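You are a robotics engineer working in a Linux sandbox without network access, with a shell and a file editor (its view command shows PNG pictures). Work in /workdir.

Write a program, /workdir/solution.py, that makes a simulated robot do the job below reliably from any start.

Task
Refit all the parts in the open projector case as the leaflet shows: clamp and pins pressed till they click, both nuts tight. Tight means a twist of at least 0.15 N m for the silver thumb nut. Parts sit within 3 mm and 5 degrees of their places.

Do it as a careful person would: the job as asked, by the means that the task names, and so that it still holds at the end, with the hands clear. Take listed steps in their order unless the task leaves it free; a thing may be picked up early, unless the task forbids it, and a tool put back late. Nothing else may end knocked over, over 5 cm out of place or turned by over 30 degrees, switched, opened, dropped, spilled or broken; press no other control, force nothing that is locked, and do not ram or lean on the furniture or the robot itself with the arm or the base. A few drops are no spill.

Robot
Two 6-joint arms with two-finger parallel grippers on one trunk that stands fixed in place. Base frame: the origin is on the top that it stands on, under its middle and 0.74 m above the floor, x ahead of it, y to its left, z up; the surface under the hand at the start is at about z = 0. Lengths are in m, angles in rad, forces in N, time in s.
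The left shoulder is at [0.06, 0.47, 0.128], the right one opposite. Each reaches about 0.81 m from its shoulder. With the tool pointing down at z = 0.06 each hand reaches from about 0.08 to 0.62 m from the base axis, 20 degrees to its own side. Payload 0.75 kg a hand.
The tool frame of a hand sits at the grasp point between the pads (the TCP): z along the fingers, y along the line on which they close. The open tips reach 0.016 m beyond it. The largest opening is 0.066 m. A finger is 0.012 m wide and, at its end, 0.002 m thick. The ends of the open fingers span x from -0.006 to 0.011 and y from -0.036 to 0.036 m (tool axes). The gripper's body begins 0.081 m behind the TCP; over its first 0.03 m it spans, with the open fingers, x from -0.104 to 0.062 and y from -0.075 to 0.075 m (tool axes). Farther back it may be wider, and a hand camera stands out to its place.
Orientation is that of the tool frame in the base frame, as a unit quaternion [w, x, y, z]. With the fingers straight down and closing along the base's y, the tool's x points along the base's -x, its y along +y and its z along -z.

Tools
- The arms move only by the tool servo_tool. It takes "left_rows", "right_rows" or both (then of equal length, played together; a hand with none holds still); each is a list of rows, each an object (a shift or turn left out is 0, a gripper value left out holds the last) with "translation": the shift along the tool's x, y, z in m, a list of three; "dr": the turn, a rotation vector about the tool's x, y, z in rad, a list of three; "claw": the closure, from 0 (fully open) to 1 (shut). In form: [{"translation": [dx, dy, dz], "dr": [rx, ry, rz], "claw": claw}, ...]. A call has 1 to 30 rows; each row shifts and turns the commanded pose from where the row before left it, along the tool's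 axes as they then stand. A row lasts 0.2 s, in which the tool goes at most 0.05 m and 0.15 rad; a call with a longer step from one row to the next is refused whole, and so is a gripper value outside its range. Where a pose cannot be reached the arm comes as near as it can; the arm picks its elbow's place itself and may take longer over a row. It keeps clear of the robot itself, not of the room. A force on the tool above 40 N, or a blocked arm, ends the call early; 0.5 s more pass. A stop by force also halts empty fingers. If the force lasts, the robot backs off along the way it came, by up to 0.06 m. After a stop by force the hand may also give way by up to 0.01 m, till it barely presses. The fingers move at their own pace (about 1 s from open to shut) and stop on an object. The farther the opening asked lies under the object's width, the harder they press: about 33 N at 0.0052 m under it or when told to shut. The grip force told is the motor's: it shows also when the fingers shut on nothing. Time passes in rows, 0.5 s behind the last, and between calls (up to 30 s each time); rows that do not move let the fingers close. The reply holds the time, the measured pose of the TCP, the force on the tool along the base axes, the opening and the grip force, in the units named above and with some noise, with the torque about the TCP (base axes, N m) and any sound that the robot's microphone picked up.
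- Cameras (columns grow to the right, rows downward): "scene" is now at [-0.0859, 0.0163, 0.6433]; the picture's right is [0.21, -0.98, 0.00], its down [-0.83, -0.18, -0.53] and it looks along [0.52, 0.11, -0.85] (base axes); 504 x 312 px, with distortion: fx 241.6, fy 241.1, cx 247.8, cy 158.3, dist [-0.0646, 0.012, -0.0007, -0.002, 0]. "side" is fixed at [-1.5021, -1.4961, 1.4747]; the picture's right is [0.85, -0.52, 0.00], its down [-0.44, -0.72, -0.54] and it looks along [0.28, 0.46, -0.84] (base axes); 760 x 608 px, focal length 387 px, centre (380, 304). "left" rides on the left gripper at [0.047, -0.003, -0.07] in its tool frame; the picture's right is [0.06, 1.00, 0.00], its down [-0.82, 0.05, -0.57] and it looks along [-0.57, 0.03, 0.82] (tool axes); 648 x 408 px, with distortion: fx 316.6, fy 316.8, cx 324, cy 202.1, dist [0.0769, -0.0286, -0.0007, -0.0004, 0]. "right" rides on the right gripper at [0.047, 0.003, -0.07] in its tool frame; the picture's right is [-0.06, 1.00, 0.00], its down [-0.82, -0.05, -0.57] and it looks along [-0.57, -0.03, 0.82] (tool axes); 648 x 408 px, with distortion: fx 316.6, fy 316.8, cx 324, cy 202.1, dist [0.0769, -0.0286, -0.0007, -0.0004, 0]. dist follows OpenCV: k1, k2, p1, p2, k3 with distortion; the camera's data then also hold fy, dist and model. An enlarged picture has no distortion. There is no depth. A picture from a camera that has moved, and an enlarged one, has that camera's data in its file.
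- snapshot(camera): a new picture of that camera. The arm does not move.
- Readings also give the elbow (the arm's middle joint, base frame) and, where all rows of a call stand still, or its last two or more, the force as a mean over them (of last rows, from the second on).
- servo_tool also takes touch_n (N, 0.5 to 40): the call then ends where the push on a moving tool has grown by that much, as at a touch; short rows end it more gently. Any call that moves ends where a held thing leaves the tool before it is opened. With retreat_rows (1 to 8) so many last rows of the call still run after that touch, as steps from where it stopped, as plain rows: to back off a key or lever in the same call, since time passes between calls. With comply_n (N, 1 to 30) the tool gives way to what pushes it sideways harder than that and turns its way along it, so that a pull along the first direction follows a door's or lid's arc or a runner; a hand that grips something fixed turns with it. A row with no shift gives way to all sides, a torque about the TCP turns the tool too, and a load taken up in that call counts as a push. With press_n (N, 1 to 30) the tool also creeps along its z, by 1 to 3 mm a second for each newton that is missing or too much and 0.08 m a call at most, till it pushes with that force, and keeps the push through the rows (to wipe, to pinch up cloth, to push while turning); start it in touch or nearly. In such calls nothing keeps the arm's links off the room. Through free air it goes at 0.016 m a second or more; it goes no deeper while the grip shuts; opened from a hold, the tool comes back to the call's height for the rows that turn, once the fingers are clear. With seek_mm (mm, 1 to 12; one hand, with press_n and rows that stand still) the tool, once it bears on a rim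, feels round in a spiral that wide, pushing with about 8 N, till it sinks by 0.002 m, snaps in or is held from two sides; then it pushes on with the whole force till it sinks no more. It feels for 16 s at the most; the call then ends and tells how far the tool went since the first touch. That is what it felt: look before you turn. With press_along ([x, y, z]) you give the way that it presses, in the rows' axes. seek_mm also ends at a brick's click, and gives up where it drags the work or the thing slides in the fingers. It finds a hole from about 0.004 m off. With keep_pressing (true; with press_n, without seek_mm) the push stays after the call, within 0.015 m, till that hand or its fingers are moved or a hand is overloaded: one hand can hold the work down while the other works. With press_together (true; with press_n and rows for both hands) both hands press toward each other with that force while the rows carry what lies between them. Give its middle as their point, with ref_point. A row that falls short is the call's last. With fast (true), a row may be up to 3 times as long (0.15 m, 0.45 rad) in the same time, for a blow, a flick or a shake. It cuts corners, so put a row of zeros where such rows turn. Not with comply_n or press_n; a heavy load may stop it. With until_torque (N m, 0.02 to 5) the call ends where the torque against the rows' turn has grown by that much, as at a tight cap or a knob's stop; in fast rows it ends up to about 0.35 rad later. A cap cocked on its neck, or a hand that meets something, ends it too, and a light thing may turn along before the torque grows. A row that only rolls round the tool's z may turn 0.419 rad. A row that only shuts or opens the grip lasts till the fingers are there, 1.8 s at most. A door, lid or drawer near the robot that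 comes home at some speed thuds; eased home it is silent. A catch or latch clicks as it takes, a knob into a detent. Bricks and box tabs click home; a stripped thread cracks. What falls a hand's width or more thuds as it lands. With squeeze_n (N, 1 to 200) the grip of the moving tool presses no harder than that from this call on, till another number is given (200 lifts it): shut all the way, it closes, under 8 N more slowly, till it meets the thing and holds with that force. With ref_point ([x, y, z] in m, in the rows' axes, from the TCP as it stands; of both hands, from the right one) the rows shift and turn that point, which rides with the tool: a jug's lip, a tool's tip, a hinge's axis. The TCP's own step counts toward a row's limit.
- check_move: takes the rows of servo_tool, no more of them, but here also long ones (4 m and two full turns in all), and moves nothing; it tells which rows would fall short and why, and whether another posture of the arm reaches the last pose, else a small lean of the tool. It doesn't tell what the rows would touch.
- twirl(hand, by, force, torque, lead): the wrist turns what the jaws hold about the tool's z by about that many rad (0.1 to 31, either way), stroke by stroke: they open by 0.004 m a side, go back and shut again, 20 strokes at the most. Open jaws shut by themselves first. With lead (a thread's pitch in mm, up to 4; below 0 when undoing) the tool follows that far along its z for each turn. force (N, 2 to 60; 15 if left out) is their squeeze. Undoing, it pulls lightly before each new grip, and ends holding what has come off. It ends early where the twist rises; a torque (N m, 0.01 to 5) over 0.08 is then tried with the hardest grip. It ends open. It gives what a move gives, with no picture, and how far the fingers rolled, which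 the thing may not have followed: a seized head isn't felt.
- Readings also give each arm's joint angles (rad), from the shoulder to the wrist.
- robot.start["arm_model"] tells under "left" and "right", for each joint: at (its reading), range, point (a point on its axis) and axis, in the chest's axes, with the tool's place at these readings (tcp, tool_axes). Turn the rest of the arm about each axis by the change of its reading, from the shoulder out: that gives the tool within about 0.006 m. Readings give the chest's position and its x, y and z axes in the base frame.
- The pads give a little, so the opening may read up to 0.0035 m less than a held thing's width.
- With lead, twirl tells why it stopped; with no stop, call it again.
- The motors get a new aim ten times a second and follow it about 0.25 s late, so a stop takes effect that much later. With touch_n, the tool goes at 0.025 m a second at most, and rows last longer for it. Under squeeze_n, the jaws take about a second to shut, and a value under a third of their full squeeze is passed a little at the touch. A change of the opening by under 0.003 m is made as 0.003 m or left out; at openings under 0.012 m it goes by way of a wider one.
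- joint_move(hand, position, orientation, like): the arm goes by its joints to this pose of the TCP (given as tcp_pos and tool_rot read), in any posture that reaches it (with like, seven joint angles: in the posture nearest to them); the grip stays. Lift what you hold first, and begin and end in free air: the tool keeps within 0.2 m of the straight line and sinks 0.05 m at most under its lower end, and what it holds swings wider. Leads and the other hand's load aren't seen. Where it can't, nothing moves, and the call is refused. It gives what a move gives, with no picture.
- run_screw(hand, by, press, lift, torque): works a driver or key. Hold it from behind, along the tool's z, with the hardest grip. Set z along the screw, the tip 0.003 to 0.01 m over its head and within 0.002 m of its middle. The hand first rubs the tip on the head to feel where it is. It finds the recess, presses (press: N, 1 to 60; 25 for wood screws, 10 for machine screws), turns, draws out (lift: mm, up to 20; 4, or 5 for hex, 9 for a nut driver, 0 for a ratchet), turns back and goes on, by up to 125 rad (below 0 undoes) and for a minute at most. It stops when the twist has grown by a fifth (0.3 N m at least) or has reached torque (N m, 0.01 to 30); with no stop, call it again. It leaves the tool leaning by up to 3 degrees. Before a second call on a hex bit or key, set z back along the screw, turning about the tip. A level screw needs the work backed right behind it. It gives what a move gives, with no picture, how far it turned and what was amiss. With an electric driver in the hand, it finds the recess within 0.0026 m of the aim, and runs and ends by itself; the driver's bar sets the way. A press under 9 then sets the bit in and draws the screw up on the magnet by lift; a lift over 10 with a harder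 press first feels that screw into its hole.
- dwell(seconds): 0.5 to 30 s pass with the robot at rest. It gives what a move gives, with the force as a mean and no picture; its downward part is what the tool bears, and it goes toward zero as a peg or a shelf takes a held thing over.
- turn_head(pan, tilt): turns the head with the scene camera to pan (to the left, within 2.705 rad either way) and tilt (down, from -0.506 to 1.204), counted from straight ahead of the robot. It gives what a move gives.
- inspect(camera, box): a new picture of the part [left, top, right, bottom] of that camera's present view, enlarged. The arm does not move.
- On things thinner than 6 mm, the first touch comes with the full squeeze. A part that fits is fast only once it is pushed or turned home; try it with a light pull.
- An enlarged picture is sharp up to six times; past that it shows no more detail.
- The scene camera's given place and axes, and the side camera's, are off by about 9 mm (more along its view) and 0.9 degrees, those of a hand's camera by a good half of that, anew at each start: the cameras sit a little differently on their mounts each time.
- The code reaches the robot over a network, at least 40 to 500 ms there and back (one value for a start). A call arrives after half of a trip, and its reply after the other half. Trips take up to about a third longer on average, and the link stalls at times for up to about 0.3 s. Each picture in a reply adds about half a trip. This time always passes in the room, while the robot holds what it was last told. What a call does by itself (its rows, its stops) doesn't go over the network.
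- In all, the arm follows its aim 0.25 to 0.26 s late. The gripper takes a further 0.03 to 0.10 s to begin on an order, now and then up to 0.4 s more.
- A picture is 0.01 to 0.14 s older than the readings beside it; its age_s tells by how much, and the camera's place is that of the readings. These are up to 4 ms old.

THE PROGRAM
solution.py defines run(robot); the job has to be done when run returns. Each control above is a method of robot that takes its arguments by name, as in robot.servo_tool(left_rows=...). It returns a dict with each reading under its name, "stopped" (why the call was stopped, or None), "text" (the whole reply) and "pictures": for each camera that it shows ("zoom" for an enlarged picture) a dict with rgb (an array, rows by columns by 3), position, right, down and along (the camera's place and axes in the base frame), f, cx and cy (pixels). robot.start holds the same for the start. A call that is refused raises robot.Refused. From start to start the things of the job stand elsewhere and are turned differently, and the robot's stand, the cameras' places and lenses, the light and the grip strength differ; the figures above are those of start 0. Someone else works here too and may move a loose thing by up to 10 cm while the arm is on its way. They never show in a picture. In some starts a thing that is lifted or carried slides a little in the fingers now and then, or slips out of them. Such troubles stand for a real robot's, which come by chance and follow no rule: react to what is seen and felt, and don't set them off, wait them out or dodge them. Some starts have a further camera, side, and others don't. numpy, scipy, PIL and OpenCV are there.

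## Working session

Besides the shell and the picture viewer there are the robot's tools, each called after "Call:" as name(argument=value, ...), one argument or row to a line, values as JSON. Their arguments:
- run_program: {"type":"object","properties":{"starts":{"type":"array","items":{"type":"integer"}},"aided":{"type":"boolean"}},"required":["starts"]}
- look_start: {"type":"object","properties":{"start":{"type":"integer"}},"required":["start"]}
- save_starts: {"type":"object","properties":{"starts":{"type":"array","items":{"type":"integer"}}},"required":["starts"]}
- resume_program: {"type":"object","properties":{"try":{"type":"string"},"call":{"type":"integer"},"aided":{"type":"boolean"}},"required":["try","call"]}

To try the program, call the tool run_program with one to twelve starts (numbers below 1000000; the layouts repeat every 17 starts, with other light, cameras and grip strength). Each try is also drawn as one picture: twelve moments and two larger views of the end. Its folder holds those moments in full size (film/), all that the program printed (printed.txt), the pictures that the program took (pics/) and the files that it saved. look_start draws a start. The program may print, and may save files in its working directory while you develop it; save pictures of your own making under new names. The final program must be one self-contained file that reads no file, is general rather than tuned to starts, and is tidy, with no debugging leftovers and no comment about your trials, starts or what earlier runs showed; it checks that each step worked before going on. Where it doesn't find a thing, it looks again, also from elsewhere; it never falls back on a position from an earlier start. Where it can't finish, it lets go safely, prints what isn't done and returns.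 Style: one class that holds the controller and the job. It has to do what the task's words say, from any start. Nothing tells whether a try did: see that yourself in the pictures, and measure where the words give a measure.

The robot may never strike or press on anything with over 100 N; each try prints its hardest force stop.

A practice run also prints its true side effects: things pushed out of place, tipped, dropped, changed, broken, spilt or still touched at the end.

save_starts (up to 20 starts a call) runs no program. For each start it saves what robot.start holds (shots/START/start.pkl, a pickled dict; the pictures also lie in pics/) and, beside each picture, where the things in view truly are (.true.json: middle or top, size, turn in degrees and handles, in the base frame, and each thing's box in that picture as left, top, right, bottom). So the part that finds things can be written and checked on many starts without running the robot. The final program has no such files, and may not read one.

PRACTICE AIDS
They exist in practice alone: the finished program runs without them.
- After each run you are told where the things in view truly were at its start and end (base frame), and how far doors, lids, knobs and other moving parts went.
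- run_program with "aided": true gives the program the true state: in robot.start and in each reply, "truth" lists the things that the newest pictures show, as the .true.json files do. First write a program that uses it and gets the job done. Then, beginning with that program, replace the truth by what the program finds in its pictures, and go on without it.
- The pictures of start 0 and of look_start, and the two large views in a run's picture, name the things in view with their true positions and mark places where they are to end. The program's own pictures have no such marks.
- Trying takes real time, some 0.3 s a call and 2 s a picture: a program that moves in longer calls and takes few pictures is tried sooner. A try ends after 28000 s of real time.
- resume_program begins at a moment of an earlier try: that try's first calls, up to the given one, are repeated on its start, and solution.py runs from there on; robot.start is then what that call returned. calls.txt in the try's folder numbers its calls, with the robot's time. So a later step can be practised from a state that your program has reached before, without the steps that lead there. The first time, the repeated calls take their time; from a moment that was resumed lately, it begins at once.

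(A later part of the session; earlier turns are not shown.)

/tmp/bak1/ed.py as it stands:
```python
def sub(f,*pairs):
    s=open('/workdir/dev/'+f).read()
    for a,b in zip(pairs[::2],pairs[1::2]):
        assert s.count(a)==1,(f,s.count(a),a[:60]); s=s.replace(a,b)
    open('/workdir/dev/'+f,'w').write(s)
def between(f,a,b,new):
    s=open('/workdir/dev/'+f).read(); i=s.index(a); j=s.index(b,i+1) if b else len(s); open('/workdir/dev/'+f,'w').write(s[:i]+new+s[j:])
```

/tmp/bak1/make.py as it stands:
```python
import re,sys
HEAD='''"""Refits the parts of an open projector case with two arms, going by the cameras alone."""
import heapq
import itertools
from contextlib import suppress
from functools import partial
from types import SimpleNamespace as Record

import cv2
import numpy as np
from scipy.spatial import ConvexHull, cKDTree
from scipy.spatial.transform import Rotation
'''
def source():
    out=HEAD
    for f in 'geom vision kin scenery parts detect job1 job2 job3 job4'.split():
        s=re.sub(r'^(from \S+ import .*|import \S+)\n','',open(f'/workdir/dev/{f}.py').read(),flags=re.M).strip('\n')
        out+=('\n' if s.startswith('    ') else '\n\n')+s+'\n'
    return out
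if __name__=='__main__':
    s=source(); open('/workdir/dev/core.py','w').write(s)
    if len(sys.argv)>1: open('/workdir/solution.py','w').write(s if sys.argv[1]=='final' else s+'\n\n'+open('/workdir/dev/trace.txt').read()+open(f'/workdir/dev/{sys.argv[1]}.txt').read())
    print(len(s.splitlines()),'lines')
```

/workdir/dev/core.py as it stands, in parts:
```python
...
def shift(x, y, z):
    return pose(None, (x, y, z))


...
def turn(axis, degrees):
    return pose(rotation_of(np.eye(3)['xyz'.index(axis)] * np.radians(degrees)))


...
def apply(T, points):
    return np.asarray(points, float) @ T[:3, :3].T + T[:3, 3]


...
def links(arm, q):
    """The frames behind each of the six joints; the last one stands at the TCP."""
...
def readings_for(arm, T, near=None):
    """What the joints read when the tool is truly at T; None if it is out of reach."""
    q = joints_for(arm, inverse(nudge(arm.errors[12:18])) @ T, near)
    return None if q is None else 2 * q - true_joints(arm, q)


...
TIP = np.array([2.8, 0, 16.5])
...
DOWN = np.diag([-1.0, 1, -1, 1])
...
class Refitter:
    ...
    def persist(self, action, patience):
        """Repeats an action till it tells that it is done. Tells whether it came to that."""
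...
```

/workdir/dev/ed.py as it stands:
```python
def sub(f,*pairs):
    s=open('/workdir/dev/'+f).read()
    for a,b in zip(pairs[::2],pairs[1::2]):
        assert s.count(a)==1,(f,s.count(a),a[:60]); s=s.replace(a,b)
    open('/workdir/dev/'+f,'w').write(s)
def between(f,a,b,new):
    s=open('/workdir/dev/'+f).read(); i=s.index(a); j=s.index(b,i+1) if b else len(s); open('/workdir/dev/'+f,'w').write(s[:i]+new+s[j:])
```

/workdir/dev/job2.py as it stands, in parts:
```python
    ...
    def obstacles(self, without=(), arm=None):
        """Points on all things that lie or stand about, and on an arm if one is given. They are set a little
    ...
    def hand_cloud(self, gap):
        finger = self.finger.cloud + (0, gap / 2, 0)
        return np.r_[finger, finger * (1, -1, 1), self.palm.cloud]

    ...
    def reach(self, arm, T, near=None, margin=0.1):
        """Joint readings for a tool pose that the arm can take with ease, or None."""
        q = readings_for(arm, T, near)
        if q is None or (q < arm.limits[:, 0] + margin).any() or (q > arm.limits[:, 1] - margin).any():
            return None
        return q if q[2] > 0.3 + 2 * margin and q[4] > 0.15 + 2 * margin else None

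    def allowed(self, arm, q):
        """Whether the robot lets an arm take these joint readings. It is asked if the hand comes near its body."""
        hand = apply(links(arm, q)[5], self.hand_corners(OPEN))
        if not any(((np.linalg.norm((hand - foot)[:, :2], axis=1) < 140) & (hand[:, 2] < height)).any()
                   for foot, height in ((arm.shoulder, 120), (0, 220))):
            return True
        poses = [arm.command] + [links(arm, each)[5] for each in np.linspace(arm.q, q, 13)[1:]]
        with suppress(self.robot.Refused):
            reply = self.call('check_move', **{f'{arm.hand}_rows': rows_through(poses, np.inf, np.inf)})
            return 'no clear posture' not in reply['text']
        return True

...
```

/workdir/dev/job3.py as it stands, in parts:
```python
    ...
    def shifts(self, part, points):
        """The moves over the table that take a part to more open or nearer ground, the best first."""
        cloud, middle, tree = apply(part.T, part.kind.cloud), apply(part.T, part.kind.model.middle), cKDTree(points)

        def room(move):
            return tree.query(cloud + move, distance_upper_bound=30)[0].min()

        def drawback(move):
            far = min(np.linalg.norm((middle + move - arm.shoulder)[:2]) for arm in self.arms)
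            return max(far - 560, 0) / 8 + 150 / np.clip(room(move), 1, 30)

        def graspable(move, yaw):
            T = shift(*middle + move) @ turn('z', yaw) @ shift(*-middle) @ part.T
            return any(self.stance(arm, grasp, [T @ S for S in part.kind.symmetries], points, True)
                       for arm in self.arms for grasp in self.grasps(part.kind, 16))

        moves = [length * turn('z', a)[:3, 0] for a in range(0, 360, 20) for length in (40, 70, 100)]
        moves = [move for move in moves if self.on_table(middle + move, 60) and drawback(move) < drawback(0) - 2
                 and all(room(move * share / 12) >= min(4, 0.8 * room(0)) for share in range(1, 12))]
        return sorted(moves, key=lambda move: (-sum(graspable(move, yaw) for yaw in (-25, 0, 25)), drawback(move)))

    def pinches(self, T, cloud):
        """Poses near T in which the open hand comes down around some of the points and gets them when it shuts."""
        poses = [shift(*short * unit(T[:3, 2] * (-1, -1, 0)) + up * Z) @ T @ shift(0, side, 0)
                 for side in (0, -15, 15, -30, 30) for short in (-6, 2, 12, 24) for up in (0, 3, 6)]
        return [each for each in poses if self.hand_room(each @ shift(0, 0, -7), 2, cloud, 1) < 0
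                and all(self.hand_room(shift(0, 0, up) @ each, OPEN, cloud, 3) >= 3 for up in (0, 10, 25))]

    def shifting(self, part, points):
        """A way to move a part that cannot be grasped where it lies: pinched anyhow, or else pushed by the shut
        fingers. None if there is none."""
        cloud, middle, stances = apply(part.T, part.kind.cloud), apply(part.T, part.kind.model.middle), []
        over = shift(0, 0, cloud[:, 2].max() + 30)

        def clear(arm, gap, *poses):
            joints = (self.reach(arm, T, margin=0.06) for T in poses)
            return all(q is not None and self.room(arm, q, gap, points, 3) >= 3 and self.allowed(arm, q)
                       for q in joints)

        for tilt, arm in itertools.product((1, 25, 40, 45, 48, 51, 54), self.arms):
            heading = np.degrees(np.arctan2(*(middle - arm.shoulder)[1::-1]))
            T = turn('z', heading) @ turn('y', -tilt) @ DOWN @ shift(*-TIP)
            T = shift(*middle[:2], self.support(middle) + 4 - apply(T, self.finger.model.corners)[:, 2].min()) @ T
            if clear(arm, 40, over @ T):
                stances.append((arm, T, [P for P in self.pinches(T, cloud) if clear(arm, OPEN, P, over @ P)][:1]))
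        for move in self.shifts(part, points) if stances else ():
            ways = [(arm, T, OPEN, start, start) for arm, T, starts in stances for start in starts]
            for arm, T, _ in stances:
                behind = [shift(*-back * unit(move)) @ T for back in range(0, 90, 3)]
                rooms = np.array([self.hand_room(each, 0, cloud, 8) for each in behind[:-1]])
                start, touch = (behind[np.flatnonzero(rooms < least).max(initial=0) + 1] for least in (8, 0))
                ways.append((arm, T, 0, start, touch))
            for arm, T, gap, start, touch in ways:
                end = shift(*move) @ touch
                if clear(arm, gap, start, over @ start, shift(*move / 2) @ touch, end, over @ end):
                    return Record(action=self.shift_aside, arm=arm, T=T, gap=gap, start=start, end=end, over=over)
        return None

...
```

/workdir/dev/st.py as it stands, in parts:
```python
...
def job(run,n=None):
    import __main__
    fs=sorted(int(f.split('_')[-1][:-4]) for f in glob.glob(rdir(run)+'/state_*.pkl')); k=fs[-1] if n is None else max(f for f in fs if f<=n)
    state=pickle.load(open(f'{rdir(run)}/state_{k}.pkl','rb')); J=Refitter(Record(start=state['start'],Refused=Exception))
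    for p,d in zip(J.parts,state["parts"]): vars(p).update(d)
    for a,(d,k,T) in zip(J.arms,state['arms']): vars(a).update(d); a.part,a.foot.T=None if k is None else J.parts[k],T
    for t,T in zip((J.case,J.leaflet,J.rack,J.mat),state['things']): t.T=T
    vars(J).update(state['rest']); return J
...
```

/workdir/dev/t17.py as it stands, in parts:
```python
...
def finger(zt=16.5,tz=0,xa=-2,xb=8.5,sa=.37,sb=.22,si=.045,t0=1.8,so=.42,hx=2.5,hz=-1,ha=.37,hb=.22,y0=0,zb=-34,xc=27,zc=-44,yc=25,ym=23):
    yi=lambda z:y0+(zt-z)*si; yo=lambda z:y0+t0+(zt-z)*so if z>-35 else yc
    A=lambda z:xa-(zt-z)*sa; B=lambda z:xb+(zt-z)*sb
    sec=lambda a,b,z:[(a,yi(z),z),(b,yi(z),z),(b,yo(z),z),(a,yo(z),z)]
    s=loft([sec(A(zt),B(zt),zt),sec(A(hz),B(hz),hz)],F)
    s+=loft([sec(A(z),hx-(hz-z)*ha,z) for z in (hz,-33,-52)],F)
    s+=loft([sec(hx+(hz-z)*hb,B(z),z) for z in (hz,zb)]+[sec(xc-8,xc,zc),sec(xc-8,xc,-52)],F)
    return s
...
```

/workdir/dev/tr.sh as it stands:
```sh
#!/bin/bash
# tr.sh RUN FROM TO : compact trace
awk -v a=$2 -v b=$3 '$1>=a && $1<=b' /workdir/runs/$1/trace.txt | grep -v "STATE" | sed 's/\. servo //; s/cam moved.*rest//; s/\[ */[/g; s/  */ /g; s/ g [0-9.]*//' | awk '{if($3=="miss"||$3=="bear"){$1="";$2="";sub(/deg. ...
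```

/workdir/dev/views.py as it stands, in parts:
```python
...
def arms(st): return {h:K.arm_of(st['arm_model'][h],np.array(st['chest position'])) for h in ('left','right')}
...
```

View /workdir/runs/040_start2016/film.png

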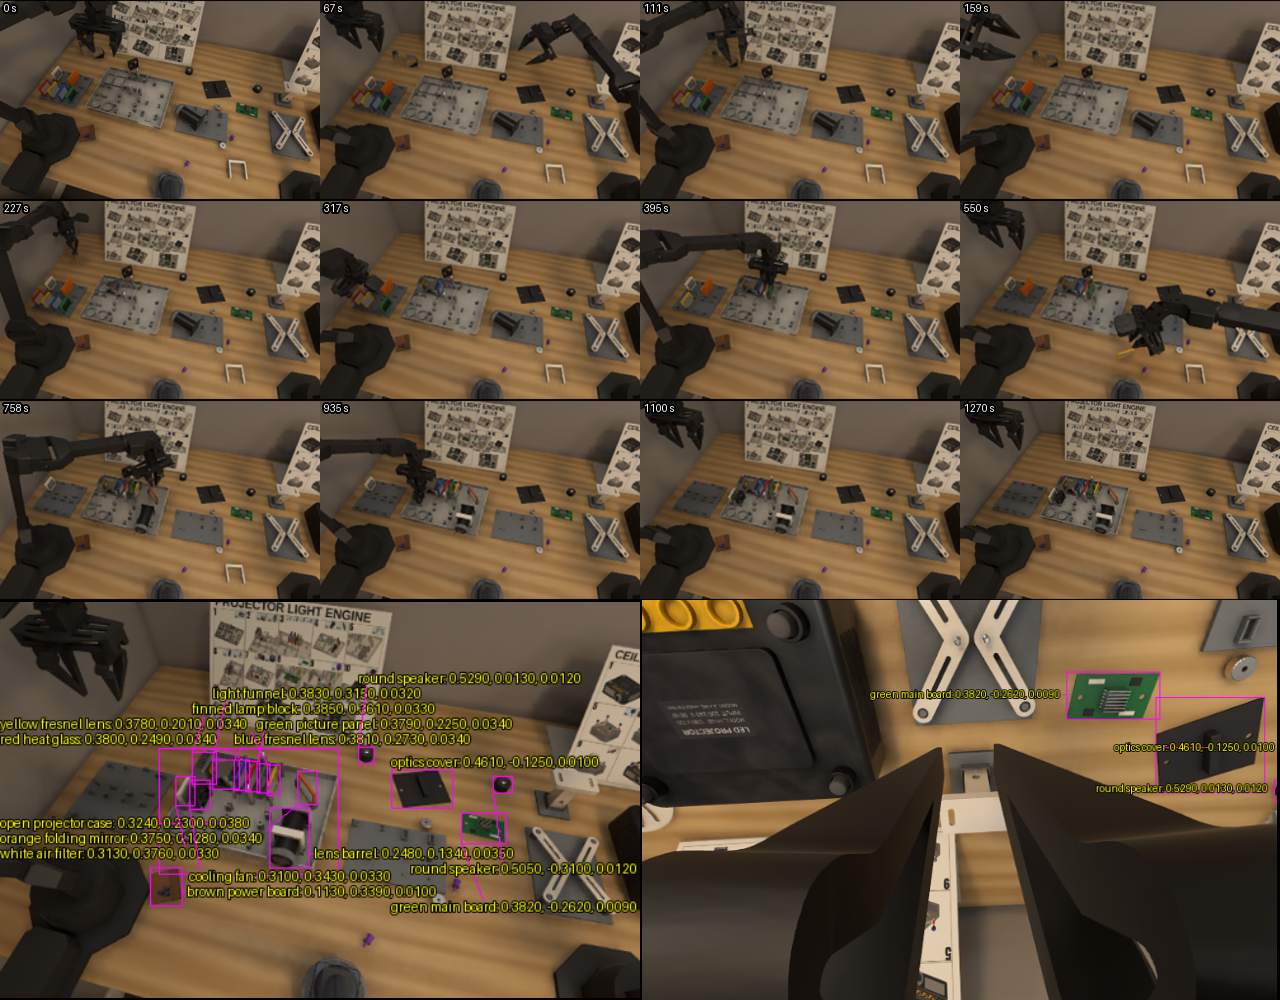

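```bash
cd /workdir/runs; awk '$1>=1168 && $1<=1202' 040_start2016/trace.txt | cut -c1-130 | head -50; grep -n "PLAN power" 038_start2016/trace.txt | cut -c1-130; grep -n "check_move" 040_start3003/calls.txt | head -3 | cut -c1-400; grep "PLAN" 040_start3004/trace.txt | awk '{print $NF}' | sort -n | tail -5
```

```text
1168 990   allowed left False [139.4 349.2  24.3]
1169 990   allowed left False [135.  347.   27.3]
1170 990   allowed left False [135.8 349.2  25.1]
1171 990   allowed left False [131.  346.9  27. ]
1172 990   allowed left False [139.4 349.2  24.3]
1173 990   allowed left False [135.  347.   27.3]
1173 990 PLAN power board None 15s
1173 990 TROUBLE there is no way to bring the power board to its place
1174 998   . servo l 1 [314.1 372.1  97.9] F [ 1.1  0.4 -2.1] gap 58.8 g 0.0
1175 999   . servo r 1 [ 300.9 -439.9  303.4] F [-0.7 -0.2 -0.6] gap 15.8 g 0.1
1175 999 LOOK ROUND, missing ['power board']
1176 1000   . joint l [314.4 372.   98. ] F [ 2.3 -1.4  0.8] gap 58.8 g 0.0
1177 1005   . servo l 19 [298.7 433.1 300.8] F [ 0.6 -0.3 -2.4] gap 58.8 g 0.1
1194 1005 LOOKED ROUND, missing []
1195 1005 STATE power board [1.  0.8 1.  0.8 1.2 2. ] [0.8 0.8 0.9 0.6 1.2 1.5]
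1196 1005   allowed left False [139.2 349.   24.8]
1197 1005   allowed left False [134.9 346.8  27.8]
1198 1005   allowed left False [135.6 349.   25.6]
1199 1005   allowed left False [130.8 346.7  27.6]
1200 1005   allowed left False [139.2 349.   24.8]
1201 1005   allowed left False [134.9 346.8  27.8]
1201 1005 PLAN power board None 10s
1201 1005 TROUBLE there is no way to bring the power board to its place
1202 1028   . servo l 1 [298.3 432.8 304. ] F [ 0.4  0.5 -1.2] gap 58.8 g 0.1
870:666 876 PLAN power board ('pick_up', 'left', 'cost 7.2', 'tilt 31', 'gap', 60.0) 2s
913:709 927 PLAN power board ('pick_up', 'left', 'cost 7.8', 'tilt 31', 'gap', 60.0) 2s
955:751 991 PLAN power board ('pick_up', 'left', 'cost 2.4', 'tilt 15', 'gap', 66.0) 6s
980:785 1034 PLAN power board ('pick_up', 'left', 'cost 2.4', 'tilt 10', 'gap', 66.0) 6s
1001:800 1072 PLAN power board ('put_down', 'left', 'cost 4.3', 'tilt 19', 'gap', 65.0) 2s
1014:810 1087 PLAN power board ('pick_up', 'left', 'cost 5.8', 'tilt 50', 'gap', 66.0) 1s
1026:835 1104 PLAN power board ('pick_up', 'left', 'cost 2.0', 'tilt 10', 'gap', 66.0) 2s
1045:849 1137 PLAN power board ('hand_over', 'right', 'cost 4.4', 'tilt 53', 'gap', 15.0) 1s
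1072:871 1170 PLAN power board ('fit_in', 'right', 'cost 4.3', 'tilt 44', 'gap', 13.0) 0s
214:214 350.4 s check_move
346:346 522.4 s check_move
347:347 522.8 s check_move
62s
72s
100s
117s
156s
```

```bash
cd /workdir/runs; for d in 040_start3003 040_start3005; do echo $d;  grep allowed $d/trace.txt | python3 -c "
import sys,re,collections
rows=[]
for l in sys.stdin:
    w=l.replace('[',' ').replace(']',' ').split(); rows.append((w[3],w[4]=='True',*map(float,w[5:8]),int(w[0])))
import pickle; pickle.dump(rows,open('/tmp/$d.pk','wb'))
c=collections.defaultdict(lambda:[0,0])
for h,ok,x,y,z,n in rows:
    if abs(y)<200: c[h,int(x//30*30),int(y//50*50)][ok]+=1
for k in sorted(c): print(k,c[k],end='; ')
print()
"; done; cd ../dev; cat st.py; ./tr.sh 038_start2016 1100 1400 110 | grep -n "PLAN\|TROUBLE" | head -30
```

```text
040_start3003
('left', 60, -150) [0, 10]; ('left', 60, 100) [0, 1]; ('left', 60, 150) [0, 6]; ('left', 90, -200) [0, 1]; ('left', 90, -150) [0, 14]; ('left', 90, -100) [0, 22]; ('left', 90, -50) [80, 15]; ('left', 90, 0) [8, 6]; ('left', 90, 100) [45, 8]; ('left', 90, 150) [0, 4]; ('left', 120, -150) [0, 8]; ('left', 120, -100) [66, 30]; ('left', 120, -50) [30, 13]; ('left', 120, 0) [0, 2]; ('left', 120, 50) [0, 25]; ('left', 120, 100) [15, 8]; ('left', 150, -200) [0, 1]; ('left', 150, -150) [0, 23]; ('left', 150, -100) [0, 51]; ('left', 150, -50) [83, 10]; ('left', 150, 0) [198, 19]; ('left', 150, 50) [46, 19]; ('left', 150, 100) [0, 10]; ('left', 180, -50) [0, 3]; ('left', 180, 0) [0, 7]; ('left', 180, 50) [0, 7]; ('left', 180, 100) [0, 8]; ('left', 240, 50) [0, 3]; ('left', 270, 50) [0, 4]; ('right', 30, -150) [0, 9]; ('right', 60, -150) [0, 30]; ('right', 60, 100) [0, 5]; ('right', 90, -200) [0, 2]; ('right', 90, -150) [0, 27]; ('right', 90, -100) [0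, 52]; ('right', 90, -50) [0, 37]; ('right', 90, 0) [0, 18]; ('right', 90, 100) [0, 4]; ('right', 120, -200) [0, 1]; ('right', 120, -150) [0, 1]; ('right', 120, -100) [0, 19]; ('right', 120, -50) [0, 49]; ('right', 120, 0) [0, 11]; ('right', 120, 50) [0, 9]; ('right', 120, 100) [0, 6]; ('right', 150, -150) [0, 27]; ('right', 150, -100) [0, 56]; ('right', 150, -50) [0, 40]; ('right', 150, 0) [0, 27]; ('right', 150, 50) [0, 41]; ('right', 150, 100) [0, 7]; ('right', 180, 0) [0, 4]; ('right', 180, 50) [0, 1]; ('right', 180, 100) [0, 3]; ('right', 240, 100) [0, 4]; ('right', 270, 100) [0, 3]; 
040_start3005
('left', 90, -150) [4, 0]; ('left', 90, -100) [70, 1]; ('left', 90, -50) [60, 10]; ('left', 90, 0) [92, 6]; ('left', 90, 50) [30, 2]; ('left', 90, 100) [34, 7]; ('left', 120, -200) [0, 2]; ('left', 120, -100) [6, 0]; ('left', 120, -50) [82, 5]; ('left', 120, 0) [18, 3]; ('left', 150, -200) [0, 5]; ('left', 150, -50) [62, 1]; ('left', 150, 0) [56, 3]; ('left', 150, 100) [0, 2]; ('left', 150, 150) [0, 5]; ('left', 180, 0) [0, 1]; ('left', 270, 100) [0, 6]; ('left', 270, 150) [0, 4]; ('right', 60, -150) [0, 2]; ('right', 60, -100) [0, 1]; ('right', 60, 0) [0, 2]; ('right', 90, -100) [0, 22]; ('right', 90, -50) [0, 23]; ('right', 90, 0) [0, 94]; ('right', 90, 50) [0, 32]; ('right', 90, 100) [0, 7]; ('right', 120, -200) [0, 13]; ('right', 120, -150) [0, 1]; ('right', 120, -100) [0, 14]; ('right', 120, -50) [0, 49]; ('right', 120, 0) [0, 13]; ('right', 120, 50) [0, 9]; ('right', 150, -100) [0, 3]; ('right', 150, -50) [0, 88]; ('right', 150, 0) [0, 3]; ('right', 150, 100) [0, 4]; ('right', 150, 150) [0, 6]; ('right', 180, 50) [0, 1]; ('right', 180, 100) [0, 2]; ('right', 210, 100) [0, 4]; ('right', 240, 100) [0, 8]; ('right', 270, 100) [2, 2]; ('right', 300, 100) [2, 2]; 
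import pickle,glob,sys
import core
from core import *
np.set_printoptions(precision=1,suppress=True,linewidth=200)
def rdir(run): return glob.glob(f'/workdir/runs/{run}*')[0] if '_' not in str(run) else f'/workdir/runs/{run}'
def job(run,n=None):
    import __main__
    fs=sorted(int(f.split('_')[-1][:-4]) for f in glob.glob(rdir(run)+'/state_*.pkl')); k=fs[-1] if n is None else max(f for f in fs if f<=n)
    state=pickle.load(open(f'{rdir(run)}/state_{k}.pkl','rb')); J=Refitter(Record(start=state['start'],Refused=Exception))
    for p,d in zip(J.parts,state["parts"]): vars(p).update(d)
    for a,(d,k,T) in zip(J.arms,state['arms']): vars(a).update(d); a.part,a.foot.T=None if k is None else J.parts[k],T
    for t,T in zip((J.case,J.leaflet,J.rack,J.mat),state['things']): t.T=T
    vars(J).update(state['rest']); return J
def view(run,n,arm=None):
    png,f,c,T,cast=pickle.load(open(f'{rdir(run)}/ov/{n}.pkl','rb')); v=make_view(cv2.imdecode(png,1),f,c,T,cast); v.arm=arm; return v
def brief(T):
    s=step_of(T); return '%s %s'%(s[:3],np.degrees(s[3:]))
4:1102  PLAN main board ('pick_up', 'left', 'cost 1.4', 'tilt 0', 'gap', 39.0) 1s
19:1118  PLAN main board ('fit_in', 'left', 'cost 1.0', 'tilt 0', 'gap', 31.0) 0s
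39:1141  PLAN first pin ('pick_up', 'left', 'cost 5.6', 'tilt 13', 'gap', 28.4) 35s
52:1155  PLAN first pin ('hand_over', 'right', 'cost 4.5', 'tilt 50', 'gap', 15.6) 26s
72:1177  PLAN first pin ('hand_over', 'left', 'cost 3.9', 'tilt 73', 'gap', 24.4) 5s
90:1197  PLAN first pin ('fit_in', 'left', 'cost 1.7', 'tilt 1', 'gap', 20.4) 0s
120:1228  PLAN second pin ('pick_up', 'right', 'cost 5.5', 'tilt 5', 'gap', 13.0) 17s
136:1245  PLAN second pin ('hand_over', 'left', 'cost 4.0', 'tilt 45', 'gap', 24.4) 5s
158:1269  PLAN second pin ('fit_in', 'left', 'cost 1.6', 'tilt 0', 'gap', 20.4) 0s
186:1298  PLAN cover ('pick_up', 'right', 'cost 1.5', 'tilt 0', 'gap', 25.0) 1s
201:1314  PLAN cover ('put_down', 'right', 'cost 3.7', 'tilt 0', 'gap', 17.0) 1s
210:1324  PLAN cover ('pick_up', 'left', 'cost 1.7', 'tilt 0', 'gap', 25.0) 1s
230:1345  PLAN cover ('fit_in', 'left', 'cost 1.2', 'tilt 0', 'gap', 17.0) 0s
253:1371  PLAN first nut ('pick_up', 'right', 'cost 1.3', 'tilt 0', 'gap', 39.4) 2s
269:1388  PLAN first nut ('put_down', 'right', 'cost 4.8', 'tilt 0', 'gap', 31.4) 1s
```

```bash
cd /workdir/dev; export OMP_NUM_THREADS=1 OPENBLAS_NUM_THREADS=1; python - <<'E'
from ed import *
sub('job2.py','''It is asked if the hand comes near its body."""''','''It is asked if the hand is near the arm's foot."""''',
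'''        if not any(((np.linalg.norm((hand - foot)[:, :2], axis=1) < 140) & (hand[:, 2] < height)).any()
                   for foot, height in ((arm.shoulder, 120), (0, 220))):
''','''        if not ((np.linalg.norm((hand - arm.shoulder)[:, :2], axis=1) < 135) & (hand[:, 2] < 115)).any():
''')
sub('job3.py','''to more open or nearer ground''','''to more open or handier ground''',
'''            return max(far - 560, 0) / 8 + 150''','''            return max(far - 560, 230 - far, 0) / 8 + 150''',
'''        for tilt, arm in itertools.product((1, 25, 40, 45, 48, 51, 54), self.arms):
            heading = np.degrees(np.arctan2(*(middle - arm.shoulder)[1::-1]))
            T = turn('z', heading) @ turn('y', -tilt) @ DOWN @ shift(*-TIP)
''','''        postures = [(tilt, 0) for tilt in (1, 25, 40, 45, 48, 51, 54)]
        postures += itertools.product((-12, -24, -36), range(0, 360, 45))
        for (tilt, yaw), arm in itertools.product(postures, self.arms):
            heading = np.degrees(np.arctan2(*(middle - arm.shoulder)[1::-1]))
            T = turn('z', heading) @ turn('y', -tilt) @ turn('z', yaw) @ DOWN @ shift(*-TIP)
''')
E
python make.py; cat > t76.py <<'E'
from st import *
import time
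J=job('040_start2016',1167); part=[p for p in J.parts if p.name=='power board'][0]
def allowed(arm,q,r=116,h=92):
    p=apply(links(arm,q)[5],J.hand_cloud(66)[::5]); return not ((np.linalg.norm((p-arm.shoulder)[:,:2],axis=1)<r)&(p[:,2]<h)).any()
J.allowed=allowed
print(apply(part.T,part.kind.model.middle),np.ptp(part.kind.model.corners,axis=0),part.kind.grips, J.arms[0].limits.T, J.arms[0].foot.T[:3,3])
points=J.obstacles([part]); t=time.time()
s=J.shifting(part,points); print(time.time()-t)
if s: print(s.arm.hand,s.gap,s.T[:3,2],apply(s.start,TIP),apply(s.end,TIP))
print(J.shifts(part,points)[:5])
arm=J.arms[0]; middle=apply(part.T,part.kind.model.middle); cloud=apply(part.T,part.kind.cloud)
for tilt in (12,1,-12,-24,-36):
  for yaw in range(0,360,45):
    heading=np.degrees(np.arctan2(*(middle-arm.shoulder)[1::-1]))
    T=turn('z',heading)@turn('y',-tilt)@turn('z',yaw)@DOWN@shift(*-TIP)
    T=shift(*middle[:2],4-apply(T,J.finger.model.corners)[:,2].min())@T
    o=[]
    for P in (T,shift(0,0,50)@T):
        q=J.reach(arm,P,margin=0.06); o.append(None if q is None else (round(float(J.room(arm,q,40,points,30))),allowed(arm,q)))
    print(tilt,yaw,o,len(J.pinches(T,cloud)), np.round(readings_for(arm,T),2))
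E
python t76.py
```

```text
2543 lines
[113.1 343.1   6.7] [22. 58. 52.] [((0, 0, 46), array([1., 0., 0.]), 4, 5, 0.0), ((0, -17, 46), array([1., 0., 0.]), 4, 5, 0.5666666666666667), ((0, 17, 46), array([1., 0., 0.]), 4, 5, 0.5666666666666667), ((0, 0, 26), array([0., 0., 1.]), 52, 3, 0.5), ((0, -17, 26), array([0., 0., 1.]), 52, 3, 0.5), ((0, 17, 26), array([0., 0., 1.]), 52, 3, 0.5), ((0, 0, 12), array([0., 1., 0.]), 58, 3, 1), ((0, 0, 24), array([0., 1., 0.]), 58, 3, 1), ((0, 0, 9), array([1., 0., 0.]), 8, 4, 1)] [[-3.1 -1.8  0.  -3.1 -1.8 -3.1]
 [ 3.1  1.2  3.1  3.1  2.2  3.1]] [ 56.8 470.6  -0.6]
15.941688060760498
left 66.0 [-0.2  0.4 -0.9] [110.8 348.6   5.8] [ 93.4 250.1   5.8]
[array([ 17.4, -98.5,   0. ]), array([-17.4, -98.5,   0. ]), array([-50. , -86.6,   0. ]), array([ 12.2, -68.9,   0. ]), array([-12.2, -68.9,   0. ])]
12 0 [(-6, False), (-45, True)] 0 [ 1.1 -0.7  2.9  0.1  0.7 -0.1]
12 45 [(-6, False), (-45, False)] 0 [ 1.1 -0.7  2.9  0.1  0.7  0.7]
12 90 [(-8, False), (-45, False)] 0 [ 1.1 -0.7  2.9  0.1  0.7  1.5]
12 135 [(-5, False), (-48, False)] 0 [ 1.1 -0.7  2.9  0.1  0.7  2.3]
12 180 [None, None] 0 [ 1.1 -0.7  2.9  0.1  0.7  3.1]
12 225 [(-6, False), (-6, False)] 0 [ 1.1 -0.7  2.9  0.1  0.7 -2.4]
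12 270 [(-8, False), (-50, False)] 0 [ 1.1 -0.7  2.9  0.1  0.7 -1.6]
12 315 [(-6, False), (-47, False)] 0 [ 1.1 -0.7  2.9  0.1  0.7 -0.8]
1 0 [(6, False), (-4, True)] 0 [ 1.1 -0.5  2.8  0.   0.8 -0. ]
1 45 [(6, False), (-4, False)] 0 [ 1.1 -0.5  2.8  0.   0.8  0.7]
1 90 [(4, False), (-6, False)] 3 [ 1.1 -0.5  2.8  0.   0.8  1.5]
1 135 [(6, False), (-8, False)] 0 [ 1.1 -0.5  2.8  0.   0.8  2.3]
1 180 [None, None] 0 [ 1.1 -0.5  2.8  0.   0.8  3.1]
1 225 [(6, False), (-10, False)] 0 [ 1.1 -0.5  2.8  0.   0.8 -2.4]
1 270 [(4, False), (-8, False)] 2 [ 1.1 -0.5  2.8  0.   0.8 -1.6]
1 315 [(6, False), (-5, False)] 0 [ 1.1 -0.5  2.8  0.   0.8 -0.8]
-12 0 [(6, True), (30, True)] 0 [ 1.1 -0.3  2.6  0.   1.  -0. ]
-12 45 [(3, False), (30, False)] 0 [ 1.1 -0.3  2.6  0.   1.   0.8]
-12 90 [(2, False), (30, False)] 2 [ 1.1 -0.3  2.6  0.   1.   1.5]
-12 135 [(3, False), (30, False)] 0 [ 1.1 -0.3  2.6  0.   1.   2.3]
-12 180 [None, None] 0 [ 1.1 -0.3  2.6  0.   1.   3.1]
-12 225 [(3, False), (30, False)] 0 [ 1.1 -0.3  2.6  0.   1.  -2.4]
-12 270 [(2, False), (30, False)] 1 [ 1.1 -0.3  2.6  0.   1.  -1.6]
-12 315 [(3, False), (30, False)] 0 [ 1.1 -0.3  2.6  0.   1.  -0.8]
-24 0 [(6, True), (30, True)] 2 [ 1.1 -0.1  2.5  0.   1.1 -0. ]
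-24 45 [(0, False), (30, False)] 0 [ 1.1 -0.1  2.5  0.   1.1  0.8]
-24 90 [(-3, False), (30, False)] 9 [ 1.1 -0.1  2.5  0.   1.1  1.6]
-24 135 [(0, False), (30, False)] 0 [ 1.1 -0.1  2.5  0.   1.1  2.3]
-24 180 [None, None] 1 [ 1.1 -0.1  2.5  0.   1.1  3.1]
-24 225 [(0, False), (30, False)] 0 [ 1.1 -0.1  2.5  0.   1.1 -2.4]
-24 270 [(-2, False), (30, False)] 6 [ 1.1 -0.1  2.5  0.   1.1 -1.6]
-24 315 [(0, False), (30, False)] 1 [ 1.1 -0.1  2.5  0.   1.1 -0.8]
-36 0 [(1, True), (30, True)] 3 [ 1.1  0.1  2.4  0.   1.3 -0. ]
-36 45 [(-3, True), (30, True)] 0 [1.1 0.1 2.4 0.  1.3 0.8]
-36 90 [(-7, False), (30, False)] 6 [1.1 0.1 2.4 0.  1.3 1.6]
-36 135 [(-3, True), (30, True)] 1 [1.1 0.1 2.4 0.  1.3 2.3]
-36 180 [None, None] 3 [1.1 0.1 2.4 0.  1.3 3.1]
-36 225 [(-2, True), (30, True)] 0 [ 1.1  0.1  2.4  0.   1.3 -2.4]
-36 270 [(-6, False), (30, False)] 8 [ 1.2  0.1  2.4  0.   1.3 -1.6]
-36 315 [(-2, True), (30, True)] 1 [ 1.1  0.1  2.4  0.   1.3 -0.8]
```

```bash
cd /workdir/dev; export OMP_NUM_THREADS=1 OPENBLAS_NUM_THREADS=1; python - <<'E'
from ed import *
sub('job3.py',"range(0, 360, 45))\n        for (tilt","(0, -45, 45))\n        for (tilt")
E
cat res.sh; cat er.txt; ls ../runs/040_start2016/state_11*; sed -n 1164,1170p ../runs/040_start2016/calls.txt
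```

```text
#!/bin/bash
# res.sh RUN_DIR:CALL ... : solution.py resumes from whichever of these states fits (E=e2 picks another main)
cd /workdir/dev; L=""; for a in "$@"; do f=/workdir/runs/${a%:*}/state_${a#*:}.pkl; ls $f >/dev/null || exit 1; L="$L $f"; done
sed "s#^RESUME = .*#RESUME = '$L'#" ${E:-e1}.txt > er.txt; python make.py er


RESUME = ' /workdir/runs/026_start7/state_1000.pkl'


def main(job):
    if P.n:
        job.get_ready = lambda: True
    job.work()
    for arm in job.arms:
        say('ARM', arm.hand, np.degrees(arm.errors[:6]), arm.errors[6:9], np.degrees(arm.errors[9:12]), arm.errors[12:15], np.degrees(arm.errors[15:]))
../runs/040_start2016/state_1123.pkl
../runs/040_start2016/state_1139.pkl
../runs/040_start2016/state_1167.pkl
../runs/040_start2016/state_1195.pkl
1164 986.6 s servo_tool
1165 987.6 s servo_tool
1166 989.7 s servo_tool
1167 989.8 s inspect
1168 992.2 s check_move
1169 992.4 s check_move
1170 997.1 s check_move
```

```bash
cd /workdir/dev; cat > e5.txt <<'E'


RESUME = None


def main(job):
    part = next(p for p in job.parts if not p.done)
    job.persist(partial(job.advance, part), 4)
E
E=e5 ./res.sh 040_start2016:1167
```

```text
2543 lines
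```

Call:
resume_program(
  try="040_start2016",
  call=1167,
)

```text
start 2016: the program ran to its end; ended at 1167 s after 350 calls; force stops 0; side effects: none; picture: runs/041_start2016/film.png
truly, at the start (base frame, m): open projector case middle [0.324, 0.23, 0.038], turned -92.0 degrees; blue fresnel lens middle [0.249, 0.514, 0.034], turned -93.0 degrees; red heat glass middle [0.253, 0.601, 0.034], turned -93.0 degrees; green picture panel middle [0.247, 0.47, 0.034], turned -93.0 degrees; yellow fresnel lens middle [0.251, 0.557, 0.034], turned -93.0 degrees; orange folding mirror middle [0.334, 0.51, 0.034], turned -93.0 degrees; white air filter middle [0.339, 0.597, 0.033], turned -93.0 degrees; cooling fan middle [0.492, 0.281, 0.025], turned 48.0 degrees; brown power board middle [0.113, 0.339, 0.01], turned 27.0 degrees; finned lamp block middle [0.542, 0.569, 0.025], turned -43.0 degrees; light funnel middle [0.534, 0.482, 0.024], turned 112.0 degrees; lens barrel middle [0.273, -0.02, 0.032], turned 154.0 degrees; optics cover middle [0.461, -0.125, 0.01], turned 19.0 degrees; green main board middle [0.382, -0.262, 0.009], turned 86.0 degrees; round speaker middle [0.529, 0.013, 0.012], turned 177.0 degrees; round speaker middle [0.505, -0.31, 0.012], turned -38.0 degrees
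truly, at the end (base frame, m): open projector case middle [0.324, 0.23, 0.038], turned -92.0 degrees; blue fresnel lens middle [0.381, 0.273, 0.034], turned -92.0 degrees; red heat glass middle [0.38, 0.249, 0.034], turned 88.0 degrees; green picture panel middle [0.379, 0.225, 0.034], turned -92.0 degrees; yellow fresnel lens middle [0.378, 0.201, 0.034], turned 88.0 degrees; orange folding mirror middle [0.375, 0.128, 0.034], turned -47.0 degrees; white air filter middle [0.313, 0.376, 0.033], turned -92.0 degrees; cooling fan middle [0.31, 0.343, 0.033], turned 88.0 degrees; brown power board middle [0.231, 0.24, 0.034], turned 178.0 degrees; finned lamp block middle [0.385, 0.361, 0.033], turned -92.0 degrees; light funnel middle [0.383, 0.315, 0.032], turned -93.0 degrees; lens barrel middle [0.248, 0.134, 0.035], turned -92.0 degrees; optics cover middle [0.461, -0.125, 0.01], turned 19.0 degrees; green main board middle [0.382, -0.262, 0.009], turned 86.0 degrees; round speaker middle [0.529, 0.013, 0.012], turned 177.0 degrees; round speaker middle [0.505, -0.31, 0.012], turned -38.0 degrees
```

```bash
cd /workdir/dev; grep -v allowed ../runs/041_start2016/trace.txt | grep "PLAN\|TROUBLE\|LOOK\|PLACED" | cut -c1-120; grep -c allowed ../runs/041_start2016/trace.txt; grep -v allowed ../runs/041_start2016/trace.txt | head -32 | cut -c1-120; echo; for r in 3004:995:1003 3005:823:840 3005:862:880; do IFS=: read a b c <<<$r; echo == $a; ./tr.sh 040_start$a $b $c 120 | grep -v allowed | head -24; done
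```

```text
1422 0 PLAN power board ('shift_aside', 'left', 'cost 0.0', 'tilt 24', 'gap', 66.0) 66s
1433 1062 LOOK ROUND, missing ['power board']
1452 1066 LOOKED ROUND, missing []
1453 1066 PLAN power board ('pick_up', 'left', 'cost 1.9', 'tilt 10', 'gap', 66.0) 6s
1468 1107 PLAN power board ('hand_over', 'right', 'cost 4.2', 'tilt 53', 'gap', 15.0) 2s
1489 1138 PLAN power board ('fit_in', 'right', 'cost 4.0', 'tilt 45', 'gap', 13.0) 0s
1517 1166 PLACED power board True [0.69, 0.22, 0.58]
254
1168 0 STATE power board [1.  0.8 1.  0.8 1.2 2. ] [0.8 0.8 0.9 0.6 1.2 1.5]
1422 0 PLAN power board ('shift_aside', 'left', 'cost 0.0', 'tilt 24', 'gap', 66.0) 66s
1423 1041   . servo l 1 [315.  371.2 100.5] F [2.5 0.2 0.3] gap 39.8 g 0.1
1424 1042   . joint l [315.  371.2 100.5] F [ 2.2 -0.8  0.2] gap 39.8 g 0.0
1425 1046   . servo l 14 [115.6 334.9  70.5] F [0.3 0.1 2.8] gap 39.8 g 0.0
1426 1046 look power board True 0.76 [ 4.  -0.5 -1. ] [ 0.3 -0.6  0.5]
1427 1047   . servo l 1 [115.4 335.3  69.9] F [ 0.6 -0.3  1.8] gap 65.8 g 0.0
1428 1048   . servo l 2 [111.7 337.2  72.5] F [ 2.6 -3.4 -2.6] gap 65.8 g 0.0
1428 1048   miss [0.6 1.1 0.4] deg 0.4
1429 1050   . servo l 8 [114.1 337.9  28.5] F [ 0.7 -1.3  2.1] gap 65.8 g 0.1
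1429 1050   miss [-1.6  0.1 -0.2] deg 0.3
1430 1052   . servo l 1 [113.8 338.6  27.6] F [ 2.2 -4.2  7. ] gap 46.5 g 33.2
1431 1058   . servo l 26 [ 99.  243.4  28.9] F [ 0.3  9.4 19.7] gap 46.5 g 32.7
1431 1058   miss [-2.6 -3.5 -2.5] deg 0.9
1432 1060   . servo l 1 [ 99.1 243.4  28.9] F [-0.9  0.  -1.3] gap 66.0 g 0.1
1433 1062   . servo l 7 [ 96.  240.   72.5] F [ 0.8 -1.  -3.6] gap 66.0 g 0.1
1433 1062   miss [0.5 0.4 1.6] deg 0.2
1433 1062 LOOK ROUND, missing ['power board']
1434 1062   . joint l [ 96.1 239.9  72.7] F [ 0.5 -0.6 -1.3] gap 66.0 g 0.1
1435 1066   . servo l 16 [298.8 432.2 301.2] F [ 0.6 -0.5 -2.5] gap 66.0 g 0.1
1452 1066 LOOKED ROUND, missing []
1453 1066 STATE power board [1.  0.8 1.  0.7 1.4 2. ] [0.8 0.8 0.9 0.6 1.2 1.5]
1453 1066 PLAN power board ('pick_up', 'left', 'cost 1.9', 'tilt 10', 'gap', 66.0) 6s
1454 1090   . joint l [298.7 433.5 303.9] F [1.6 1.3 2.3] gap 66.0 g 0.2
1455 1096   . servo l 26 [114.9 258.3  86.2] F [ 1.1 -1.9  2.2] gap 66.0 g 0.1
1456 1096 look power board True 0.76 [-1.8 -0.7  0.3] [-0.1  3.1  0.1]
1457 1098   . servo l 6 [110.8 252.3  47.3] F [1.6 0.9 3. ] gap 66.0 g 0.1
1457 1098   miss [ 0.5 -0.7  3.2] deg 1.1
1458 1098 look power board True 0.69 [ 0.2 -0.2 -0.1] [-0.   0.3 -0.2]
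1459 1100   . servo l 3 [108.2 250.4  36.5] F [ 0.5 -1.2  2.6] gap 66.0 g 0.1
1459 1100   miss [ 1.2 -0.2  0.6] deg 0.4
1460 1100   . servo l 1 [110.1 251.3  35.9] F [ 0.8 -0.7  2.2] gap 66.0 g 0.0

== 3004

995  PLAN second speaker ('pick_up', 'left', 'cost 4.3', 'tilt 45', 'gap', 51.0) 3s
996  l 1 [252. 294.1 75. ] F [0.6 -0.7 -1.8] gap 51.5
997  . joint l [252.1 294. 75.1] F [1.2 -1.5 0. ] gap 51.5
998  l 30 [370.4 -101.7 127.8] F [-5.8 7.4 -0.1] Mz -0.11 gap 51.5
999  l 10 [385. -128.5 63.7] F [0.9 -1.7 2.3] Mz -0.12 gap 51.5
1000  look second speaker True 0.60 [0.9 1.1 -1.3] [-1.1 -0.2 -12.9]
1000  TROUBLE the left arm cannot go on in a line
1001  l 1 [385. -128. 61.9] F [-1.5 1.3 1.6] Mz -0.10 gap 51.5
1002  r 1 [285.4 -438. 304.3] F [-0.1 1.9 -0.1] gap 62.9
1003  PLAN second speaker ('pick_up', 'left', 'cost 4.4', 'tilt 44', 'gap', 51.0) 3s

== 3005

823  PLAN second speaker ('fit_in', 'right', 'cost 6.0', 'tilt 19', 'gap', 43.0) 0s
824  . joint r [597.7 -179.6 83.6] F [2.7 1.1 2.1] gap 34.5
825  r 19 [239.2 106.3 72.6] F [0.2 1.1 1.3] gap 34.5
826  case r [-0.1 -0. 0.2] [0.1 -0. 0.1]
828  load 0.45 [-0.2 0. 0.2] [0. -0.3 -0. ]
829  r 4 [238.9 104.6 52.9] F [-0.3 0.6 1. ] gap 34.5 |  miss [0.8 1.9 2. ] 
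830  r 1 [239.8 105.8 52.9] F [-4.5 -8.6 -2.2] gap 34.5 |  miss [-0.1 0.7 0. ] 
831  case r [-0.5 0.3 0.4] [0.2 -0. 0.1]
833  load 0.66 [2.7 0. 0.2] [-0.2 -177.6 -0.9]
833  TROUBLE the right arm cannot go on in a line
834  l 1 [295.3 431. 305.8] F [0.3 -0.1 0.1] gap 62.8
835  r 1 [240.6 105.9 52.5] F [-1.8 -7.5 -0.3] gap 34.5
836  r 8 [241.2 105.6 92.3] F [1.4 2.3 -4.4] gap 34.5 |  miss [-0.7 0.3 5.2] 
838  PLAN second speaker ('hand_over', 'left', 'cost 3.9', 'tilt 79', 'gap', 47.0) 6s
839  . joint r [241.4 105.4 93.9] F [1.1 -0.1 1.2] gap 34.5
840  r 30 [197.4 -23.4 146.8] F [2.8 3.6 -3.7] Mz 0.09 gap 34.5

== 3005

862  PLAN second speaker ('fit_in', 'left', 'cost 3.2', 'tilt 0', 'gap', 43.0) 0s
863  . joint l [198.7 7.5 160.4] F [1. -0.7 0.5] gap 34.3
864  l 30 [246.2 113.6 81.3] F [0.4 -1.1 2.4] gap 34.3
865  l 2 [245.8 113.9 75.5] F [0.2 -0.3 2.1] gap 34.3
866  case l [-0.2 -0.2 0.2] [0. -0. 0.]
868  load 0.45 [-0.3 0. 0.3] [-0.2 -0.8 -0. ]
869  l 5 [248. 112. 55.] F [-0.6 0.5 1.7] gap 34.3 |  miss [-0.7 0.8 -1.1] 
870  l 1 [248.1 114. 53. ] F [3.8 -6.9 -1.4] gap 34.3 |  miss [-0.8 -1.2 2. ] 
871  l 1 [247.1 113.7 52.7] F [3.9 -6.2 -0.9] gap 34.3 |  miss [0.2 -0.9 0.3] 
872  case l [0.2 -0.1 0.1] [0.1 -0. -0.1]
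874  load 0.58 [0.6 -0.2 1.6] [-0. -180. 1.]
874  TROUBLE the left arm cannot go on in a line
875  l 1 [246.8 114.1 52.8] F [3.6 -4.1 -1.1] gap 34.3
876  l 8 [246.3 113.6 96.5] F [-0.6 0.6 -5.1] gap 34.3 |  miss [0.5 0.3 1.3] 
877  r 1 [288.4 -440.3 305.2] F [0.9 1.3 -0.5] gap 46.5
879  PLAN second speaker ('hand_over', 'right', 'cost 6.2', 'tilt 78', 'gap', 47.0) 6s
880  . joint l [246.8 112.5 98.3] F [0. -1.4 1.1] gap 34.3
```

```bash
cd /workdir/runs/040_start3005/ov; ls *.jpg | awk '$1+0>=808 && $1+0<=925' | tr '\n' ' '; cd /workdir/dev; cat mo.py; grep -n -A14 "def speaker_shape" parts.py; grep -n "speaker" parts.py; ./tr.sh 040_start3005 808 925 100 | grep "load\|look\|PLA"
```

```text
812look.jpg 815look.jpg 822load0.jpg 822load1.jpg 826case.jpg 828load0.jpg 828load1.jpg 831case.jpg 833load0.jpg 833load1.jpg 842load0.jpg 842load1.jpg 847look.jpg 849look.jpg 861load0.jpg 861load1.jpg 866case.jpg 868load0.jpg 868load1.jpg 872case.jpg 874load0.jpg 874load1.jpg 883load0.jpg 883load1.jpg 886look.jpg 888look.jpg 899load0.jpg 899load1.jpg 904case.jpg 906load0.jpg 906load1.jpg 908case.jpg 910load0.jpg 910load1.jpg 921case.jpg 923place0.jpg 923place1.jpg import sys,glob,cv2,numpy as np
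run,cols,w=sys.argv[1],int(sys.argv[2]),int(sys.argv[3])
d=glob.glob(f'/workdir/runs/{run}*')[0]
fs=[f for a in sys.argv[4:] for f in sorted(glob.glob(f'{d}/ov/{a}.jpg') or glob.glob(f'{d}/ov/{a}[a-z]*.jpg') or glob.glob(f'{d}/{a}'),key=lambda f:(len(f),f))]
ims=[cv2.resize(cv2.imread(f),(w,int(w*.63)),interpolation=cv2.INTER_AREA) for f in fs]
while len(ims)%cols: ims.append(np.zeros_like(ims[0]))
cv2.imwrite('/workdir/v/a.png',np.vstack([np.hstack(ims[i:i+cols]) for i in range(0,len(ims),cols)])); print(len(fs))
108:    speaker = kind_of(speaker_shape(), 0, (-Z, Z, X), [((0, 0, 15.5), X, 36, 4, 0), ((0, 0, 6), X, 36, 3, 1),
125:             ('first speaker', speaker, -131, -85, 0, 0), ('second speaker', speaker, -78, -85, 0, 0),
808  PLAN second speaker ('pick_up', 'right', 'cost 2.2', 'tilt 24', 'gap', 51.0) 5s
812  look second speaker True 0.57 [-4.1 -2.3 3. ] [-0.1 -0.1 16.5]
815  look second speaker True 0.48 [-0.5 -1.2 0.9] [-0.7 0.4 -0.2]
822  load 0.45 [-0.5 0. -0.3] [0. -3.5 -0. ]
823  PLAN second speaker ('fit_in', 'right', 'cost 6.0', 'tilt 19', 'gap', 43.0) 0s
828  load 0.45 [-0.2 0. 0.2] [0. -0.3 -0. ]
833  load 0.66 [2.7 0. 0.2] [-0.2 -177.6 -0.9]
838  PLAN second speaker ('hand_over', 'left', 'cost 3.9', 'tilt 79', 'gap', 47.0) 6s
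842  load 0.64 [0.3 0. -0.8] [-0.1 1.7 0. ]
847  look second speaker True 0.47 [1.7 -0.5 -1.5] [-0.9 -0.5 0. ]
849  look second speaker True 0.40 [0.9 -0.3 -0.7] [-0.7 -0.5 -0.7]
861  load 0.49 [0. -0. 0.5] [0. -0.2 0. ]
862  PLAN second speaker ('fit_in', 'left', 'cost 3.2', 'tilt 0', 'gap', 43.0) 0s
868  load 0.45 [-0.3 0. 0.3] [-0.2 -0.8 -0. ]
874  load 0.58 [0.6 -0.2 1.6] [-0. -180. 1.]
879  PLAN second speaker ('hand_over', 'right', 'cost 6.2', 'tilt 78', 'gap', 47.0) 6s
883  load 0.66 [0.2 0.2 -0.6] [0.1 -0.2 0. ]
886  look second speaker True 0.63 [1.1 1.3 -1.9] [-0.9 -0.3 0.3]
888  look second speaker True 0.51 [0.6 -0.3 -1.6] [-1.2 -0.9 0.1]
899  load 0.77 [-0.6 0.1 1.4] [-0.1 -0.5 0. ]
901  PLAN second speaker ('fit_in', 'right', 'cost 4.9', 'tilt 23', 'gap', 43.0) 1s
906  load 0.73 [0.4 -0. 0.4] [-0.1 -0.2 -0. ]
910  load 0.65 [-0. -0. -0.] [-0.1 -0.2 -0. ]
923  PLACED second speaker True [0.78, 0.41, 0.36]
```

```bash
cd /workdir/dev; python mo.py 040_start3005 4 400 812look 815look 822load0 822load1 828load0 828load1 833load0 833load1 842load0 842load1 868load0 868load1 874load0 874load1 923place0 923place1; grep -n -A12 "def speaker_shape" scenery.py parts.py
```

```text
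16
scenery.py:132:def speaker_shape():
scenery.py-133-    shape = rod(18, 0, 21.4, (54, 48, 42), sides=48) + rod(14.4, 21.4, 22.6, (54, 48, 42), sides=48)
scenery.py-134-    return shape + lathe([(6, 22.6), (5, 23.2), (3, 23.8), (0.5, 24)], (150, 140, 130))
scenery.py-135-
scenery.py-136-
scenery.py-137-def board_shape():
scenery.py-138-    shape = box(-46, 46, -26, 26, 0, 1.8, (52, 98, 58)) + box(-12, 12, -12, 12, 1.8, 4.5, MIRROR)
scenery.py-139-    for y in np.linspace(-12, 10.7, 7):
scenery.py-140-        shape += box(-12, 12, y, y + 1.3, 4.5, 18, MIRROR)
scenery.py-141-    half = rod(3.1, 0, 1.85, MIRROR, (36, 0), sides=16) + box(14, 32, -21, -16, 1.8, 4.4, (208, 187, 160))
scenery.py-142-    half += box(16, 28, 13, 22, 1.8, 3, (56, 53, 48))
scenery.py-143-    return shape + half + moved(half, turn('z', 180))
scenery.py-144-
```

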